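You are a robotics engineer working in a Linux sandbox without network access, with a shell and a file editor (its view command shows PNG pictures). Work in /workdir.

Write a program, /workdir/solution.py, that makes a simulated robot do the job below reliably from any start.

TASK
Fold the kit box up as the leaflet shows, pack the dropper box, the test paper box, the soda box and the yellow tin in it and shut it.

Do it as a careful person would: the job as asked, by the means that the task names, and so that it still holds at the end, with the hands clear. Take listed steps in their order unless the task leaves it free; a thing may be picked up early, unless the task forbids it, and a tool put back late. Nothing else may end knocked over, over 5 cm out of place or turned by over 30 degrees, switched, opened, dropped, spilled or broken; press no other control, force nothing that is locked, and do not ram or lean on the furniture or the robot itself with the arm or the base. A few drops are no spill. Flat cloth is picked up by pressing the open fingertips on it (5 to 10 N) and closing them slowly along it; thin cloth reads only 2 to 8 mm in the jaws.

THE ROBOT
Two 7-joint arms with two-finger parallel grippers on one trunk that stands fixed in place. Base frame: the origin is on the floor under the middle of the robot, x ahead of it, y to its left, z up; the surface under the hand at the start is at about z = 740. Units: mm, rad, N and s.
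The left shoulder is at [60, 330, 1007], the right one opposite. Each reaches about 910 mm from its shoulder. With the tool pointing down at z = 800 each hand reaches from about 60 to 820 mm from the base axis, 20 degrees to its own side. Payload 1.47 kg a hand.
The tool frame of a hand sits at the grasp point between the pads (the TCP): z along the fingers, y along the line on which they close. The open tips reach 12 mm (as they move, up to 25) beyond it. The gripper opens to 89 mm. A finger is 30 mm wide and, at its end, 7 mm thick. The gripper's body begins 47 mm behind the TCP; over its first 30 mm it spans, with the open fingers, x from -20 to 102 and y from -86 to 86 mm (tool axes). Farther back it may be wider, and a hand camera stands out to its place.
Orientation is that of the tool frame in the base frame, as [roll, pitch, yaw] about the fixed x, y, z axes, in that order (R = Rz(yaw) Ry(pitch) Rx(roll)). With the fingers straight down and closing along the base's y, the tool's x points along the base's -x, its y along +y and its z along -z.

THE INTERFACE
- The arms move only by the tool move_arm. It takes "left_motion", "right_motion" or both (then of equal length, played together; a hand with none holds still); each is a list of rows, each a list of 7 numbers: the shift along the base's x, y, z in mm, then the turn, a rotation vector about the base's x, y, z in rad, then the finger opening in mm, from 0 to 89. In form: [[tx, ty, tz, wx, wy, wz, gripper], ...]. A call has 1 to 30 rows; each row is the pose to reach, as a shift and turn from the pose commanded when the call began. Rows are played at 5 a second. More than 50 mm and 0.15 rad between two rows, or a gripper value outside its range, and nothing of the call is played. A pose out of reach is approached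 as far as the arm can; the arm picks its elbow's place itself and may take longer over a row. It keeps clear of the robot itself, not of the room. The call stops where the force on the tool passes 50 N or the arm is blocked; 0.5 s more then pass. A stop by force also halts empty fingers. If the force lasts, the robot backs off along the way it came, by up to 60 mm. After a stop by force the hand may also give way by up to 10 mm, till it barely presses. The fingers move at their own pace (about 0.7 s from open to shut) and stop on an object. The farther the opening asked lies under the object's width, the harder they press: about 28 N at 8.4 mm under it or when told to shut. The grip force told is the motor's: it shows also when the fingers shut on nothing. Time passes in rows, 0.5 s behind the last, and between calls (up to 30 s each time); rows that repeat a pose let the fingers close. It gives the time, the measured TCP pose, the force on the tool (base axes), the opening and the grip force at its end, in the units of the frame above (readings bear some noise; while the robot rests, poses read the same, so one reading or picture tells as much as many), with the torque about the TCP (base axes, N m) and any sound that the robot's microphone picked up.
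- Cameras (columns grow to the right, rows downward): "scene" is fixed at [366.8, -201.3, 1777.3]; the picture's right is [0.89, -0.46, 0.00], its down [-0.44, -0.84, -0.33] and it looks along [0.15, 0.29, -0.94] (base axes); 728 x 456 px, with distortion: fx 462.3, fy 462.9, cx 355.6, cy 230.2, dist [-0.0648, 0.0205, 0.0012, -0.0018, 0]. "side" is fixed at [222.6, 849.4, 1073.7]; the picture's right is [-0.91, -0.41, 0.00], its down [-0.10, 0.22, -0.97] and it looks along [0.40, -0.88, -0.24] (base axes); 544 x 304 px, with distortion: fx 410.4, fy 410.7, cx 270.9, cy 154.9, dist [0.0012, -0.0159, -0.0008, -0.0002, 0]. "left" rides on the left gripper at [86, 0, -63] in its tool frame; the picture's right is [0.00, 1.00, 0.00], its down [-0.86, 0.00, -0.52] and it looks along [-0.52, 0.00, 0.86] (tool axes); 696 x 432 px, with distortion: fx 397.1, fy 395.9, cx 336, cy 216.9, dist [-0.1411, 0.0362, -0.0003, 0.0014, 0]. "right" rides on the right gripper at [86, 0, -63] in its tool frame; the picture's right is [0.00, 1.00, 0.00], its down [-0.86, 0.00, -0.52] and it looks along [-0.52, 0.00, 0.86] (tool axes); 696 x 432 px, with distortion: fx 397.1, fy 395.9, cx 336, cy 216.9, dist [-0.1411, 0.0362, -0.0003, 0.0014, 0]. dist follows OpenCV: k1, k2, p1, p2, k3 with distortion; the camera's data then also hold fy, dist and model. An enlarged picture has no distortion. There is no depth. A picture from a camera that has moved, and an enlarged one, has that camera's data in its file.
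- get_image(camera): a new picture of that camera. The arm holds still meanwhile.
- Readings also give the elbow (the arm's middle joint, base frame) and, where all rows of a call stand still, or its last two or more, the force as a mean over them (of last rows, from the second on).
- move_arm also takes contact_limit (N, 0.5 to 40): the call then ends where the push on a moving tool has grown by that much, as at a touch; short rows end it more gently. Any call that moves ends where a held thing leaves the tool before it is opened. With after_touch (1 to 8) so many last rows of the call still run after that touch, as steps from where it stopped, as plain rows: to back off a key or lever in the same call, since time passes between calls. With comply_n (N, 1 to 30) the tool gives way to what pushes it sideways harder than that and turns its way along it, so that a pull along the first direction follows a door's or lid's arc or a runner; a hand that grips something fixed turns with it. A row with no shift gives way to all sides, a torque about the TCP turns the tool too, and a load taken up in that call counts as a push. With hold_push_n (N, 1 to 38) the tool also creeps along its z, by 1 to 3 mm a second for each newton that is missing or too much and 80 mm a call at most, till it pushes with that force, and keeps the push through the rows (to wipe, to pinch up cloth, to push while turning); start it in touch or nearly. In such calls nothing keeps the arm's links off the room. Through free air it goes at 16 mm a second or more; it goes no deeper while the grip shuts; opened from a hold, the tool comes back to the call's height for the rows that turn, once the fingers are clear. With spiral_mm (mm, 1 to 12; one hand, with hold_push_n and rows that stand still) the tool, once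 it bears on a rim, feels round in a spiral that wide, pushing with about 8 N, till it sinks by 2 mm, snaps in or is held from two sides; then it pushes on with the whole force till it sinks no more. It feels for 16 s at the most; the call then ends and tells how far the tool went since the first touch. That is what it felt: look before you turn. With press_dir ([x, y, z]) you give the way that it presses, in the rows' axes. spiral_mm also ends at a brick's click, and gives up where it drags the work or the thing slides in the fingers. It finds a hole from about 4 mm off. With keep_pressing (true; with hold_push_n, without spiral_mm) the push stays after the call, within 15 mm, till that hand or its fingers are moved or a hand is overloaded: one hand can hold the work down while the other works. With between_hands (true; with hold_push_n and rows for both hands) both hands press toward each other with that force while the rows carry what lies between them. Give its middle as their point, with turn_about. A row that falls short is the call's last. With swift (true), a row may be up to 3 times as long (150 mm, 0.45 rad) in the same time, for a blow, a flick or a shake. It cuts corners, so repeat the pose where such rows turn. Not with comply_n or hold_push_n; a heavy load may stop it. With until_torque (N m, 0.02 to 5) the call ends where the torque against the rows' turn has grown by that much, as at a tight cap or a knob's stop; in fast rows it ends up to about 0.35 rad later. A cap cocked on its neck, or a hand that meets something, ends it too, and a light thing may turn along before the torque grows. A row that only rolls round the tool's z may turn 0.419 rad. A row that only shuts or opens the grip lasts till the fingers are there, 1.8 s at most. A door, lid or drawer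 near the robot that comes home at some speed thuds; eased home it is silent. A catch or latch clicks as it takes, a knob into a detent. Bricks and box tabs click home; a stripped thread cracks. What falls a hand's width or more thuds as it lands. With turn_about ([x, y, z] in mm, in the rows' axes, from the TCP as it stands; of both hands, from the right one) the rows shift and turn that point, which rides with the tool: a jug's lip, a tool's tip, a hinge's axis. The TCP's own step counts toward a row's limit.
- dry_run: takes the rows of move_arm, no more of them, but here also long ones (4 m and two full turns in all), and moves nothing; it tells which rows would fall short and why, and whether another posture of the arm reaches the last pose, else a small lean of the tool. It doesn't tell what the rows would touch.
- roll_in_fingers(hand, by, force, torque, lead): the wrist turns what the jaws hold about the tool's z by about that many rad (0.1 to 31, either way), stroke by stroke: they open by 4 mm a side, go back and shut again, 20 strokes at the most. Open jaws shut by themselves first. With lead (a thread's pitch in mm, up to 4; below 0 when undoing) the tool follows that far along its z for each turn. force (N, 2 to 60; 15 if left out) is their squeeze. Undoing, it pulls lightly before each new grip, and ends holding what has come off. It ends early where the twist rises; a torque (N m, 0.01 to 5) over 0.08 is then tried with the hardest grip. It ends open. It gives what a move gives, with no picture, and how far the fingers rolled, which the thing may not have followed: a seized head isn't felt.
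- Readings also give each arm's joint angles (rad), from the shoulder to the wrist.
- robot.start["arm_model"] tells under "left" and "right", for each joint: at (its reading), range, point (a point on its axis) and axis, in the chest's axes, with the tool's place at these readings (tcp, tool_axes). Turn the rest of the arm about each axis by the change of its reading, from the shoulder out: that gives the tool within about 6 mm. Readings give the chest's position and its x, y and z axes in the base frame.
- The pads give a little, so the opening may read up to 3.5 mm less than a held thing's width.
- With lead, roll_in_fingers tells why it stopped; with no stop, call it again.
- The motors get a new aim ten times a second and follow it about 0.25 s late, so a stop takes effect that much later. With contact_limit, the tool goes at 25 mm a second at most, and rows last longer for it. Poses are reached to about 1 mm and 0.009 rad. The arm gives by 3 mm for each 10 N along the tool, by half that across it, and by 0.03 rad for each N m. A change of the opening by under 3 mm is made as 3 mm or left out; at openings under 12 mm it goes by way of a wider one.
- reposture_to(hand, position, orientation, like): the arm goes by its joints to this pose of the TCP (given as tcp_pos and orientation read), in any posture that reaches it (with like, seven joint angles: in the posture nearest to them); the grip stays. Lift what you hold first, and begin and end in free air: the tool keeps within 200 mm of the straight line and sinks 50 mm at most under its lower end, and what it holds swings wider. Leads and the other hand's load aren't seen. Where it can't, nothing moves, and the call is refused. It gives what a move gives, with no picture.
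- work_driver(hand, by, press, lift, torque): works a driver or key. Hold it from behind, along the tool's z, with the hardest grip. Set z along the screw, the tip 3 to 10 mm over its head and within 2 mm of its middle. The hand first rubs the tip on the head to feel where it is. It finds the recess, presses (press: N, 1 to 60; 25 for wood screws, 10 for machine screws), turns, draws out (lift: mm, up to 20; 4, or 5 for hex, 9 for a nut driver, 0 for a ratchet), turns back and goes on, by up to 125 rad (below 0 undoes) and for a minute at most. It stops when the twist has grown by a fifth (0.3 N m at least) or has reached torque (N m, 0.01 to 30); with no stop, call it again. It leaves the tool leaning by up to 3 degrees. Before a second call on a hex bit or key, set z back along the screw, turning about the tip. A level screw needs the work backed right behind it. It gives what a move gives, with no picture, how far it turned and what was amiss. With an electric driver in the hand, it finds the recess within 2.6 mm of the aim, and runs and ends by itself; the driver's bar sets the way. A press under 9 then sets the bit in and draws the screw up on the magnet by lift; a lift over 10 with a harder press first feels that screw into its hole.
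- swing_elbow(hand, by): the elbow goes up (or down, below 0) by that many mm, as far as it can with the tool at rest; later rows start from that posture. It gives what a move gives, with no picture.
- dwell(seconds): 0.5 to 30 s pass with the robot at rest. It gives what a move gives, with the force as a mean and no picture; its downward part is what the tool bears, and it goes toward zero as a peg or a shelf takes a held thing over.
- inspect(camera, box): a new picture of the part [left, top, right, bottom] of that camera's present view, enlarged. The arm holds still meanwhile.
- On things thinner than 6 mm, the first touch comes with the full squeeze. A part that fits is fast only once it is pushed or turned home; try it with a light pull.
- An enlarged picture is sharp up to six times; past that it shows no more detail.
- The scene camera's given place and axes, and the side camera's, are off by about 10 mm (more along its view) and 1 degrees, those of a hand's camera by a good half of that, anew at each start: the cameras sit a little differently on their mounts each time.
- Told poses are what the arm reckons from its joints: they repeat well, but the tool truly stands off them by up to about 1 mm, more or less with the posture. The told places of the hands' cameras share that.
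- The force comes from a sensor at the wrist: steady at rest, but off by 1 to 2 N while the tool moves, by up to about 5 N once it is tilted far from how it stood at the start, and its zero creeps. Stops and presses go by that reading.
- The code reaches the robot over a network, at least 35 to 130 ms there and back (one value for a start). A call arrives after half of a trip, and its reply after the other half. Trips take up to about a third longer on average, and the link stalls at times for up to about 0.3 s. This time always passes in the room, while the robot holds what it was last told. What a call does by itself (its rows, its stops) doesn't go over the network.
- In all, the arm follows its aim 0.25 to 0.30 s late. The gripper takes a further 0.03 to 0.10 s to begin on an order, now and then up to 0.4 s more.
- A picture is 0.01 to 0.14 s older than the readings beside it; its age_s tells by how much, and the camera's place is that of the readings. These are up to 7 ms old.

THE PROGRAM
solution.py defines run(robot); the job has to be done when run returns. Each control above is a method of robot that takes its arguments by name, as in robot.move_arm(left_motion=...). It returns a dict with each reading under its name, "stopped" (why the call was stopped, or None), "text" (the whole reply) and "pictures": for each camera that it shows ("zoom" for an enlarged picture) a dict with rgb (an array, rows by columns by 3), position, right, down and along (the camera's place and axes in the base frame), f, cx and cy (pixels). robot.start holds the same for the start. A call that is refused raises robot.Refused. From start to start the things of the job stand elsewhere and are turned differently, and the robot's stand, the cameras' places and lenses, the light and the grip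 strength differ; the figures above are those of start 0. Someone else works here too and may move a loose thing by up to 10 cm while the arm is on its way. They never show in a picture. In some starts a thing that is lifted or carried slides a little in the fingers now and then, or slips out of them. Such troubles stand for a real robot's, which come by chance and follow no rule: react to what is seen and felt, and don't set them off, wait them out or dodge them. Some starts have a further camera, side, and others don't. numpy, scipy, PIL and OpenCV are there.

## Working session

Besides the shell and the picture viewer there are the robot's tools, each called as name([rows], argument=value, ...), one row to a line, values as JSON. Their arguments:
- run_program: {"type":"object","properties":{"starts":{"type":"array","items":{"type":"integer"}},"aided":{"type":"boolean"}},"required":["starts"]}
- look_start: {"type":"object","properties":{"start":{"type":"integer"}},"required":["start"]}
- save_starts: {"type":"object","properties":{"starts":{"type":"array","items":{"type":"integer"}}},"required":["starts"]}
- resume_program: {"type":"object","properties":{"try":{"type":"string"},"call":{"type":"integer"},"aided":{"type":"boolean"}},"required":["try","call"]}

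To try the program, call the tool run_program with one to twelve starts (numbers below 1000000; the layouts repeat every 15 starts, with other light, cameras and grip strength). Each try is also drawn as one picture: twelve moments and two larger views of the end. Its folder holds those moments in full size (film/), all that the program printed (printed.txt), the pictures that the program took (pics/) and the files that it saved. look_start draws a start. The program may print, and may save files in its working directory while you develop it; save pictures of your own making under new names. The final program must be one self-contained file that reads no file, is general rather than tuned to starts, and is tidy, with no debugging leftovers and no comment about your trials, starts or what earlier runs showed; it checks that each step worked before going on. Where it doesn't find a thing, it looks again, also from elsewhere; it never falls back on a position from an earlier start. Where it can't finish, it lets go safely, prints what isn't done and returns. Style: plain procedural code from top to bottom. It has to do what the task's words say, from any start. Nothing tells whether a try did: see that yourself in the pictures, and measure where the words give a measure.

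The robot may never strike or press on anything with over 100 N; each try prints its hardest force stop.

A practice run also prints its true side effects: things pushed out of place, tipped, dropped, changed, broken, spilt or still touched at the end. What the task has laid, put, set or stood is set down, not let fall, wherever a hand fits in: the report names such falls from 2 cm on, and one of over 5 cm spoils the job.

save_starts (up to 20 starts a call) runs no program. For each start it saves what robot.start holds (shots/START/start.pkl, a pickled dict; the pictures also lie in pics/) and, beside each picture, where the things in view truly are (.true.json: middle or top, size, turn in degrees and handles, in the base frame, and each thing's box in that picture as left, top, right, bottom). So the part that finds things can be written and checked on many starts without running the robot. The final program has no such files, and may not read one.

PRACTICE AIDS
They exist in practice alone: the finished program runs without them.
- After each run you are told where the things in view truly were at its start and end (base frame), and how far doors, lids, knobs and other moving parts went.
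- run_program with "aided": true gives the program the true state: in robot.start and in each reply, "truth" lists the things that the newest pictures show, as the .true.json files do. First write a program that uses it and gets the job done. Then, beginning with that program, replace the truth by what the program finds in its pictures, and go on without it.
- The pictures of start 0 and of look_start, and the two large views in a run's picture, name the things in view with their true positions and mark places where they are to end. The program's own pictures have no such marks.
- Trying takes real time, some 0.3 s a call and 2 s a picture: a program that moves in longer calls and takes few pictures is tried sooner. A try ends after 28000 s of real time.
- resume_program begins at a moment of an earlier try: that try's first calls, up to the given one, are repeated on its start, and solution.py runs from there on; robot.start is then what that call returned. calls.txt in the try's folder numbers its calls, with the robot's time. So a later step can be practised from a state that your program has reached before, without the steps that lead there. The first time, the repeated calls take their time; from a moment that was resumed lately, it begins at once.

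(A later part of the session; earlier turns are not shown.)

```bash
cd /workdir; for s in 19 21 26; do echo == $s; cat runs/050_start$s/log.txt | cut -c1-220 | head -90; done
```

```text
== 19
== 1 #0 t=0 survey
   survey 0 0.8 0.95 [ -2.7   0.3 -12.3   0.   -0.3   0.1] [ 1.3 -6.8 -1.6 -0.2 -0.1  0.7]
   survey 1 0.87 0.95 [ -2.2   0.2 -12.2   0.   -0.2   0.1] [ 1.2 -7.  -1.6 -0.1 -0.2  0.6]
== 2 #7 t=18 bringing the blank into reach
   stock 726 [605.8  68.4 173.7] [605.8  69.2 173.6]
   arrange [605.8  68.4 173.7] [554.  73. 180.]
   see yellow tin left 0 0.91 [492.  278.1] err [-0.   0.1] 19
   grip yellow tin 45.7 5.0 [0. 0.] False [-136.2 -196.2    2.2]
   park yellow tin [ 75.6 744.  284.    0. ]
   route 50 [ 114. -230.]
   put yellow tin [ 113.2 -229.5    2.7] 5.0 45.7
   stock 725 [605.7  68.1 173.7] [605.8  69.2 173.6]
   arrange [605.7  68.1 173.7] [554.  73. 180.]
   stock 657 [565.1  74.  177.2] [564.7  75.2 177.3]
   arrange [565.1  74.  177.2] [554.  73. 180.]
   stock 645 [557.5  72.8 179.7] [557.3  74.3 179.7]
   arrange [557.5  72.8 179.7] [554.  73. 180.]
   #55 [557.5  74.4 179.8] sc475 2s | err [0.4 0.4 0.3] 
   hold floor rear r[ 0.  35.3  9.2] F[-1.9  0.2 27.3] w0.0
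   #63 [557.9  74.4 179.8] sc451 5s | err [0.6 0.3 0.2] 
== 3 #63 t=159 folding a side ('side', 1)
   #67 [557.9  74.8 179.8] sc440 4s side+=0 | err [0.6 0.7 0.2] 
   braced r[-0.3 35.8  9.2] F[-6.1  0.5 27.8] w0.0
   lift 0.5 [43.8  0.9] [25.  21.6] [ 2.  21.8] [ 0.1  0.2 -0.1]
   #75 SHORT left 27.67 [ 0.1  0.1 -0.4] [ 0.6  0.7 -0.3  1.6  0.3  1.   1.8]
   further l[ 40. -35.  29.] F[ 0.1  0.1 -0.4] w51.8
   #78 lifted [554.1  74.6 181.2] 
   over l[ 24.3 -35.1  26.6] F[ 0.2 -0.2  0.2] w51.8
   #87 [554.9  74.8 181.4] sc425 2s side+=0 | err [ 0.3  0.1 -0. ] 
   braced r[ 1.7 35.5  9.3] F[-7.1  0.4 28.4] w0.0
   lift 0.6 [44.8  1. ] [29.1 22.5] [ 5.3 21.9] [-0.4  0.2  0. ]
   #95 SHORT left 25.19 [-0.2  0.3 -0.2] [ 0.6  0.7 -0.3  1.6  0.3  1.   1.8]
   further l[ 43.  -35.8  28.9] F[-0.2  0.3 -0.2] w51.8
   #98 lifted [552.3  74.6 182.7] side+=6
   over l[ 27.2 -34.6  29.1] F[ 1.7 -0.4  6.1] w52.9
   #107 [551.3  75.2 182.8] sc345 5s side+=79 | err [-1.   0.5 -0.2] side+=80
== 4 #107 t=255 folding a side ('side', -1)
   #111 [551.3  75.2 182.8] sc369 5s side-=-1 | err [-1.1  0.5 -0.3] 
   braced r[ 3.9 35.5  9.3] F[ 3.1 -2.8 26. ] w0.0
   lift -3.3 [44.5 -5.2] [38.1 18.1] [29.3 29.2] [-8.3 -1.7  1.9]
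   further l[-68.  -34.4  41. ] F[-5.2 -0.6  1.4] w52.9
   #122 lifted [553.6  74.6 182.3] side-=33
   over l[-26.2 -34.6  30.9] F[-5.8 -2.1  5.1] w53.3
   #131 [553.3  75.  182.2] sc428 4s side-=84 | err [-0.3  0.6 -0.1] side-=81
== 5 #131 t=307 folding a back ear ('back ear', -1)
   #132 SHORT right 21.75 [ 0.  -0.1  0.8] [0.3 0.6 0.2 1.8 0.5 0.5 1.6]
   #137 [553.7  73.4 182.2] sc736 10s | err [ 0.5 -0.8  0.1] 
   hold floor front l[  1.  -35.4   9.1] F[-0.1  1.5 26.2] w0.0
   #145 [552.7  74.2 182.6] sc550 3s back ea-=-2 | err [-1.  -0.   0.5] 
   #153 [552.7  73.8 182.6] sc602 5s back ea-=96 | err [-1.  -0.4  0.5] side-=73 back ea-=91
== 6 #153 t=362 folding a back ear ('back ear', 1)
   #157 [551.9  74.8 182.8] sc564 5s back ea+=-1 | err [-1.8  0.6  0.7] 
   #165 [554.5  74.4 182.2] sc709 5s back ea+=91 | err [ 0.8  0.  -0.1] side+=73 back ea+=88
== 7 #165 t=392 folding a front ear ('front ear', -1)
   #166 SHORT left 18.52 [0.1 0.1 0. ] [ 0.4  0.4 -0.2  2.1  0.9  0.7  1.2]
   #171 [554.5  75.  182.9] sc402 7s | err [1.8 0.5 0.5] 
   hold floor rear r[-0.7 35.   9.4] F[-1.8 -0.5 27.3] w0.0
   #179 [554.5  75.  182.7] sc354 7s front e-=-6 | err [1.1 0.5 0.4] 
   #187 [555.7  75.  183.2] sc365 6s front e-=89 | err [2.3 0.5 0.9] side-=78 front e-=86
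== 8 #187 t=446 folding a front ear ('front ear', 1)
   #191 [557.1  75.6 183.8] sc324 9s front e+=-4 | err [3.7 1.1 1.4] 
   #199 [555.5  75.2 183.1] sc404 7s front e+=88 | err [2.1 0.7 0.8] side+=75 front e+=85
== 9 #199 t=480 raising the front wall
   #206 [554.1  75.8 182.7] sc964 18s front w=0 wall to=1 | err [0.7 1.2 0.4] 
   braced r[ 0.3 36.   9.4] F[-0.7  1.  27.2] w0.0
   lift 0.2 [47.3  0.4] [41.5 26.4] [33.  37.9] [-1.7 -8.2  2.9]
   further l[   0.6 -129.2   50. ] F[-4.8 -8.4 10.7] w54.0
   #217 lifted [553.6  74.4 182.4] wall to=21 inner w=2
   over l[   0.5 -113.5   42.9] F[ 0.5 -2.4  0.4] w52.6
   pinch l[  -0.2 -135.7   19.4] F[0.2 2.5 0.2] w2.9
   #223 SHORT right 19.09 [-0.3 -0.1  0.7] [0.4 0.6 0.2 1.8 0.6 0.6 1.6]
   #230 [556.9  74.6 182.6] sc325 5s | err [ 2.1  1.  -0.1] front w=41 wall to=34
   hold floor rear r[-0.4 35.3  9.3] F[-1.5  0.3 26.8] w0.0
   #241 [555.9  73.2 183. ] sc706 15s front w=40 wall to=6 | err [ 0.9 -0.6  0.2] 
== 10 #241 t=578 locking the front wall
   #248 [556.3  75.8 182.4] sc809 16s front w=40 wall to=7 | err [ 1.1  2.  -0.4] 
   #252 rolled [555.2  73.8 182.8] front w=88 wall to=72 inner w=12 side+=84 front e+=106 side-=85 front e-=100
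   #255 backed [555.2  73.8 182.8] wall to=84 inner w=9 side+=87 front e+=101 side-=87 front e-=96
   down l[  0.3 -73.3  21.5] F[-1.4  0.   4.7] w35.3
   #258 down [555.2  73.6 182.6] front w=90 wall to=97 inner w=45 side+=90 front e+=90 side-=90 front e-=91
   closing l[  0.5 -76.7  16.9] F[-0.1  0.1  4.7] w29.5
   #261 closing [555.2  73.6 182.6] inner w=57
   closing l[  0.3 -76.9  17.9] F[2.2 3.4 0.5] w24.5
   #264 closing [555.2  73.6 182.6] wall to=95 inner w=62
   closing l[  0.3 -78.5  18.7] F[ 2.8  3.9 -0.5] w18.0
   #267 closing [555.2  73.8 182.8] wall to=83 inner w=82
   closing l[  0.1 -80.9  19.3] F[1.9 2.  1.1] w12.2
   #270 closing [555.2  73.8 182.8] wall to=70 inner w=104
   seat l[  0.3 -82.3  18.7] F[-5.2 -0.3 13.9] w9.7
   #273 heard: click, click
== 21
== 1 #0 t=0 survey
   survey 0 0.57 0.94 [ 1.8  3.   5.7  0.2 -0.4 -0.2] [-4.3  0.9 11.6 -0.3  0.4  0.2]
   survey 1 0.73 0.94 [ 1.8  3.2  5.8  0.2 -0.5 -0.3] [-4.2  0.6 11.4 -0.2  0.4  0.2]
== 2 #6 t=13 bringing the blank into reach
   stock 622 [618.3 162.1 144.7] [619.1 162.3 144.6]
   arrange [618.3 162.1 144.7] [506.  73. 180.]
   see dropper box right 70 0.92 [ 556.6 -243. ] err [-0.4  1. ] 0
   grip dropper box 29.2 6.0 [0. 0.] False [184.  365.7   4.3]
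   park dropper box [  32.3  656.  -244.    45. ]
   route 50 [265. 310.]
   put dropper box [265.3 309.5   4.4] 6.0 29.2
   stock 623 [618.2 162.  144.7] [619.1 162.4 144.6]
   arrange [618.2 162.  144.7] [506.  73. 180.]
   stock 642 [496.6  84.6 179.9] [496.4  84.5 179.7]
   arrange [496.6  84.6 179.9] [506.  73. 180.]
   stock 648 [507.3  70.  180. ] [507.3  69.6 180.1]
   arrange [507.3  70.  180. ] [506.  73. 180.]
   #54 [506.9  70.4 180. ] sc496 2s | err [-0.3  0.7 -0. ] 
   hold floor rear r[ 0.5 35.   8.9] F[-0.7 -2.1 26.8] w0.0
   #62 [506.9  70.4 180. ] sc468 3s | err [-0.7  0.4  0.2] 
== 3 #62 t=154 folding a side ('side', 1)
   #66 [506.9  70.4 180. ] sc472 2s side+=-1 | err [-0.7  0.7  0.2] 
   braced r[ 0.6 35.1  8.9] F[-5.5  1.2 26.8] w0.0
   lift 0.3 [44.3  0.7] [29.1 22. ] [ 6. 22.] [ 0.2 -0.2 -0.4]
   #74 SHORT left 23.14 [-0.1  0.4 -0.4] [ 0.7  0.6 -0.4  1.8  0.3  0.9  1.8]
   further l[ 44.8 -35.5  29.3] F[-0.1  0.4 -0.4] w52.0
   #77 lifted [504.7  70.6 181.7] side+=4
   over l[ 26.3 -34.9  29.2] F[ 2.2 -0.6  6.3] w52.8
   #86 [502.5  71.  181.7] sc361 3s side+=79 | err [-2.2 -0.3 -0.5] side+=80
== 4 #86 t=201 folding a side ('side', -1)
   #90 [502.5  71.4 181.8] sc373 4s side-=0 | err [-2.4  0.1 -0.3] 
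   braced r[ 3.3 34.7  8.7] F[ 2.3 -1.8 28.6] w0.0
   lift -4.2 [43.7 -6.1] [37.3 17.5] [28.8 28.5] [-9.  -2.5  2.3]
   further l[-66.6 -34.   40.6] F[-5.  -0.1  2. ] w53.2
   #101 lifted [505.9  71.  181.3] side-=33
   over l[-25.3 -34.7  31.1] F[-5.2 -1.6  5.1] w53.5
   #110 [503.5  70.8 180.9] sc423 2s side-=85 | err [-2.3  0.1 -0.4] side-=81
== 5 #110 t=249 folding a back ear ('back ear', -1)
   #111 SHORT right 19.34 [-0.1 -0.5  0.5] [0.  0.5 0.6 2.1 0.3 0.4 1.8]
   #116 [504.5  69.8 181.3] sc706 7s | err [-0.3 -0.3  0. ] 
   hold floor front l[  1.1 -35.4   9. ] F[ 1.1  1.6 26.4] w0.0
   #124 [502.1  70.2 181.8] sc494 4s back ea-=-1 | err [-3.1  0.2  0.5] 
   #132 [504.1  69.8 181.4] sc542 4s back ea-=96 | err [-1.1 -0.4  0.1] side-=74 back ea-=91
== 6 #132 t=298 folding a back ear ('back ear', 1)
   #136 [504.1  70.2 181.4] sc582 9s back ea+=-2 | err [-1.1 -0.   0.1] 
   #144 [504.5  70.2 181.3] sc652 5s back ea+=92 | err [-0.7 -0.  -0.1] side+=73 back ea+=89
== 7 #144 t=333 folding a front ear ('front ear', -1)
   #145 SHORT left 17.72 [-0.1  0.2 -0.1] [ 0.6  0.3 -0.3  2.2  1.   0.7  1.1]
   #150 [504.5  71.  181.6] sc507 3s | err [0.3 0.4 0.2] 
   hold floor rear r[ 0.2 34.7  8.6] F[-0.5 -3.1 27.4] w0.0
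   #158 [504.5  71.  181.6] sc379 3s front e-=-2 | err [0.3 0.3 0.3] 
   #166 [504.1  71.  181.4] sc442 4s front e-=88 | err [-0.3  0.5  0.1] side-=78 front e-=85
== 8 #166 t=379 folding a front ear ('front ear', 1)
   #170 [505.3  70.6 181.9] sc421 12s front e+=-2 | err [0.9 0.4 0.4] 
   #178 [504.3  70.2 181.7] sc485 5s front e+=86 | err [-0.3 -0.   0.2] side+=76 front e+=85
== 9 #178 t=415 raising the front wall
   #185 [504.7  70.4 181.7] sc1086 8s front w=-1 wall to=1 | err [0.1 0.1 0.2] 
   braced r[ 0.4 35.   9. ] F[-0.9  1.4 27.2] w0.0
   lift 0.6 [47.3 -0.2] [41.6 26.4] [34.2 37.5] [-1.2 -8.8  2.9]
   further l[   0.6 -130.7   49. ] F[-3.2 -8.3  9.5] w54.0
   #196 lifted [504.6  70.  181.5] wall to=20 inner w=2
   over l[   0.6 -113.6   43.2] F[ 0.3 -3.4  1.2] w52.5
   pinch l[  -0.1 -135.6   19.6] F[0.1 2.8 0.9] w2.8
   #202 SHORT right 16.6 [ 0.2 -0.5  0.8] [0.1 0.5 0.5 2.1 0.4 0.4 1.7]
   #209 [505.7  70.6 182.4] sc293 2s | err [0.3 1.  0.6] front w=41 wall to=34
   hold floor rear r[ 0.5 35.5  8.7] F[ 2.3 -2.8 24.8] w0.0
   #220 [505.5  70.6 181.9] sc876 19s front w=40 wall to=7 | err [0.1 1.  0.2] 
== 10 #220 t=497 locking the front wall
   twisted left [ 1.6 -0.3 -1.6  1.9 -0.3  1.2  1.1]
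   untwisted [ 0.2  0.  -0.4  1.9  0.   1.2  0.8] None [ 539.6  419.7 1002.2  420.    -0.     0.    89. ]
   #230 [505.5  70.6 181.9] sc937 16s front w=40 wall to=7 | err [0.1 1.  0.2] 
   #234 rolled [505.4  69.6 181.7] front w=88 wall to=72 inner w=12 side+=84 front e+=104 side-=84 front e-=101
   #237 backed [505.4  69.6 181.7] wall to=82 inner w=9 side+=87 front e+=101 side-=87 front e-=98
   #238 stopped: stopped in row 4 (left hand): the held thing left the tool; the commanded pose is now the  l[  0.3 -70.5  40.6] F[0.2 0.1 2.7] r[ 0.8 35.7  8.7] F[ 0.1 -0.8 27.3]
   down l[  1.6 -74.4  19.9] F[ 0.2 -0.1  4.4] w34.8
   #241 down [505.4  69.6 181.7] wall to=97 inner w=49 side+=90 front e+=91 side-=90 front e-=90
   closing l[  0.4 -78.2  13.3] F[1.1 0.1 1.9] w29.5
   #244 closing [505.4  69.6 181.7] wall to=92 inner w=67
   closing l[  0.3 -79.7  14.5] F[ 0.5  2.5 -0.8] w21.5
   #247 closing [505.4  69.6 181.7] wall to=81 inner w=84 side+=88
   closing l[ -0.1 -79.9  15.5] F[ 2.6  4.4 -3.6] w14.5
   #250 closing [505.   69.6 181.9] wall to=73 inner w=98 side-=88
   closing l[ -0.6 -82.   15.8] F[ 0.1  4.3 -1.1] w10.5
   #253 closing [504.8  70.  182. ] wall to=70 inner w=109
   seat l[ -0.3 -82.5  15.3] F[-8.4 -1.4 13.6] w9.2
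   #256 heard: click, click
   top l[  0.5 -77.   53.9] F[-0.8 -1.2  3. ] w0.0
   #264 [504.5  71.  181.9] sc786 13s front w=88 wall to=96 | err [-0.5  1.2  0. ] wall to=81 inner w=97
== 11 #264 t=590 raising the back wall
   #265 SHORT right 18.12 [ 0.1 -0.6  0.4] [0.1 0.5 0.5 2.  0.4 0.4 1.7]
== 26
== 1 #0 t=0 survey
   survey 0 0.52 0.96 [-6.8 14.1  4.7 -1.  -0.9  1.6] [-1.6 -0.2  7.4  0.8 -0.6  1.9]
   survey 1 0.73 0.94 [-1.3 -7.8  2.6 -0.6 -0.8 -0.2] [ 1.4 -1.3  9.2  0.8 -0.2  0. ]
== 2 #7 t=17 bringing the blank into reach
   stock 750 [656.    5.2 168. ] [657.9   4.2 167.9]
   arrange [656.    5.2 168. ] [554.  73. 180.]
   see test paper box left 284 0.96 [543.4 243.3] err [-0.6  0.3] 1
   grip test paper box 35.2 5.0 [0. 0.] False [-159.2 -209.4    3.1]
   park test paper box [ 27. 544. 308.   0.]
   route 50 [-173. -273.]
   put test paper box [-172.1 -272.2    3. ] 5.0 35.2
   stock 749 [656.1   5.3 168. ] [657.9   4.2 167.9]
   arrange [656.1   5.3 168. ] [554.  73. 180.]
   stock 676 [572.   77.7 177. ] [572.6  77.4 176.9]
   arrange [572.   77.7 177. ] [554.  73. 180.]
   see test paper box left 0 0.97 [544.7 308.1] err [-0.3  0.1] 0
   grip test paper box 35.5 5.0 [0. 0.] False [ -38.8 -229.1    3.7]
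   park test paper box [  2.4 544.  316.    0. ]
   route 50 [ -41. -236.]
   put test paper box [ -40.3 -236.3    3.8] 5.0 35.5
   stock 676 [572.2  78.  177. ] [572.6  77.4 176.9]
   arrange [572.2  78.  177. ] [554.  73. 180.]
   stock 670 [556.9  71.1 179.3] [557.5  70.5 179.3]
   arrange [556.9  71.1 179.3] [554.  73. 180.]
   #73 [556.9  70.7 179.3] sc474 4s | err [-0.4 -0.   0.1] 
   hold floor rear r[ 0.1 35.5  9.5] F[-1.6 -0.3 26.2] w0.0
   #81 [557.3  71.1 179.3] sc441 4s | err [-0.4  0.4 -0. ] 
== 3 #81 t=196 folding a side ('side', 1)
   #85 [557.3  71.1 179.3] sc452 4s side+=-1 | err [-0.4  0.4 -0. ] 
   braced r[-0.2 35.8  9.4] F[-7.6  1.6 27.6] w0.0
   lift 0.2 [44.8  0.7] [35.3 24.9] [25.6 35.8] [ 9.7 -2.7  3.9]
   further l[ 66.  -38.5  47.7] F[ 7.7 -3.7  9. ] w54.0
   #96 lifted [555.1  72.  180.8] side+=33
   over l[ 26.6 -34.5  29. ] F[ 2.4 -1.6  6.6] w52.8
   #105 [554.1  72.1 180.5] sc365 2s side+=80 | err [-1.6  0.1 -0.4] side+=80
== 4 #105 t=246 folding a side ('side', -1)
   #109 [554.1  72.1 180.5] sc384 5s side-=2 | err [-1.6  0.1 -0.4] 
   braced r[ 2.  35.7  9.4] F[ 2.7 -2.9 27.3] w0.0
   lift -2.3 [44.8 -3.7] [38.5 20.5] [29.9 31.2] [-8.7 -1.9  2.8]
   further l[-68.2 -34.6  43. ] F[-5.   0.1  2.8] w52.8
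   #120 lifted [556.7  71.6 180.4] side-=34
   over l[-26.5 -34.8  30. ] F[-7.4 -1.7  5. ] w53.5
   #129 [555.1  71.5 179.9] sc455 2s side-=85 | err [-1.5  0.1 -0.4] side-=82
== 5 #129 t=295 folding a back ear ('back ear', -1)
   #130 SHORT right 23.04 [-1.1 -0.1  0.1] [ 0.6  0.6 -0.1  1.8  0.9  0.6  1.4]
   #135 [556.7  70.9 180.1] sc732 1s | err [ 0.5 -0.3 -0. ] 
   hold floor front l[  1.4 -35.1   8.8] F[-0.   2.4 26. ] w0.0
   #143 [554.3  71.3 180.6] sc498 4s back ea-=-1 | err [-2.4  0.3  0.5] 
   #151 [556.3  70.9 180.2] sc571 4s back ea-=97 | err [-0.4 -0.3  0.1] side-=73 back ea-=93
== 6 #151 t=336 folding a back ear ('back ear', 1)
   #155 [556.7  71.3 180.1] sc574 3s back ea+=0 | err [-0.   0.1 -0. ] 
   #163 [557.1  71.7 179.9] sc661 3s back ea+=92 | err [ 0.2  0.3 -0.2] side+=74 back ea+=89
== 7 #163 t=364 folding a front ear ('front ear', -1)
   #164 SHORT left 16.99 [ 0.6  0.5 -0.9] [0.2 0.4 0.1 2.  0.7 0.6 1.3]
   #169 [555.9  71.3 180.3] sc385 2s | err [-0.5 -0.4  0.1] 
   hold floor rear r[ 0.  34.7  9.4] F[-3.5 -2.2 26.6] w0.0
   #177 [555.5  71.3 180. ] sc468 2s front e-=-2 | err [-1.1 -0.2 -0.3] 
   #185 [555.5  71.3 180. ] sc428 2s front e-=89 | err [-1.2 -0.2 -0.2] side-=78 front e-=86
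== 8 #185 t=406 folding a front ear ('front ear', 1)
   #189 [556.3  71.3 180.3] sc428 2s front e+=-2 | err [-0.4 -0.2  0.1] 
   #197 [557.3  70.9 180.5] sc427 4s front e+=86 | err [-0.  -0.5  0.1] side+=78 front e+=85
== 9 #197 t=429 raising the front wall
   #204 [556.7  71.7 180.5] sc1075 17s front w=-1 wall to=1 | err [-0.6  0.3  0.1] 
   braced r[-0.3 35.3  9.3] F[-1.1  0.4 27.4] w0.0
   lift 0.3 [47.   0.2] [41.6 26.3] [34.2 37.5] [-1.4 -9.   3.2]
   further l[   1.1 -130.1   49.5] F[-2.8 -7.9  9.2] w54.0
   #215 lifted [557.3  71.  180.3] wall to=20 inner w=2
   over l[   0.6 -113.1   42.8] F[ 0.3 -3.9  1.4] w52.8
   pinch l[   0.  -135.2   19.4] F[1.  1.3 1.1] w2.9
   #221 SHORT right 20.03 [-1.4 -0.8  0.2] [ 0.6  0.6 -0.1  1.8  0.8  0.6  1.5]
   #228 [557.3  71.5 180.5] sc296 8s | err [-0.4  1.   0.1] front w=41 wall to=35
   hold floor rear r[ 0.2 34.6  9.3] F[-2.9 -0.  26.2] w0.0
   #239 [557.7  72.3 180.6] sc943 17s front w=40 wall to=6 | err [-0.5  1.7  0.2] 
== 10 #239 t=523 locking the front wall
   #246 [557.7  72.3 180.6] sc978 20s front w=40 wall to=6 | err [-0.5  1.7  0.2] 
   #250 rolled [558.2  70.6 180.5] front w=85 wall to=76 inner w=11 side+=84 front e+=101 side-=84 front e-=100
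   #253 backed [558.2  70.6 180.5] wall to=85 inner w=8 side+=88 front e+=98 side-=88 front e-=97
   down l[  0.6 -74.1  22.9] F[-0.7 -1.5  8.6] w36.8
   #256 down [558.4  70.6 180.3] front w=89 wall to=98 inner w=51 side+=90 front e+=90 side-=91 front e-=90
   #257 stopped: stopped in row 5 (left hand): the held thing left the tool; the commanded pose is now the  l[  0.8 -77.1  16.9] F[ 1.8 -0.5  0.7] r[ 0.1 35.3  9.3] F[-2.2 -0.5 26.1]
   closing l[  0.7 -77.3  16.8] F[2.2 0.  3.6] w28.8
   #260 closing [558.2  70.6 180.5] inner w=59
   closing l[  0.6 -78.1  17.4] F[2.  2.1 0.7] w22.3
   #263 closing [558.2  70.6 180.5] wall to=88 inner w=74
   closing l[ -0.  -78.8  18.2] F[ 4.   4.5 -0.9] w16.3
   #266 closing [557.8  70.8 180.7] wall to=78 inner w=89 side+=88 side-=88
   closing l[ -0.1 -81.1  18.9] F[ 2.3  2.9 -0.5] w10.8
   #269 closing [557.8  71.  180.7] wall to=69 inner w=107
   seat l[ -0.  -82.   18.3] F[-3.9 -0.2 12.2] w9.2
   #272 heard: click, click
```

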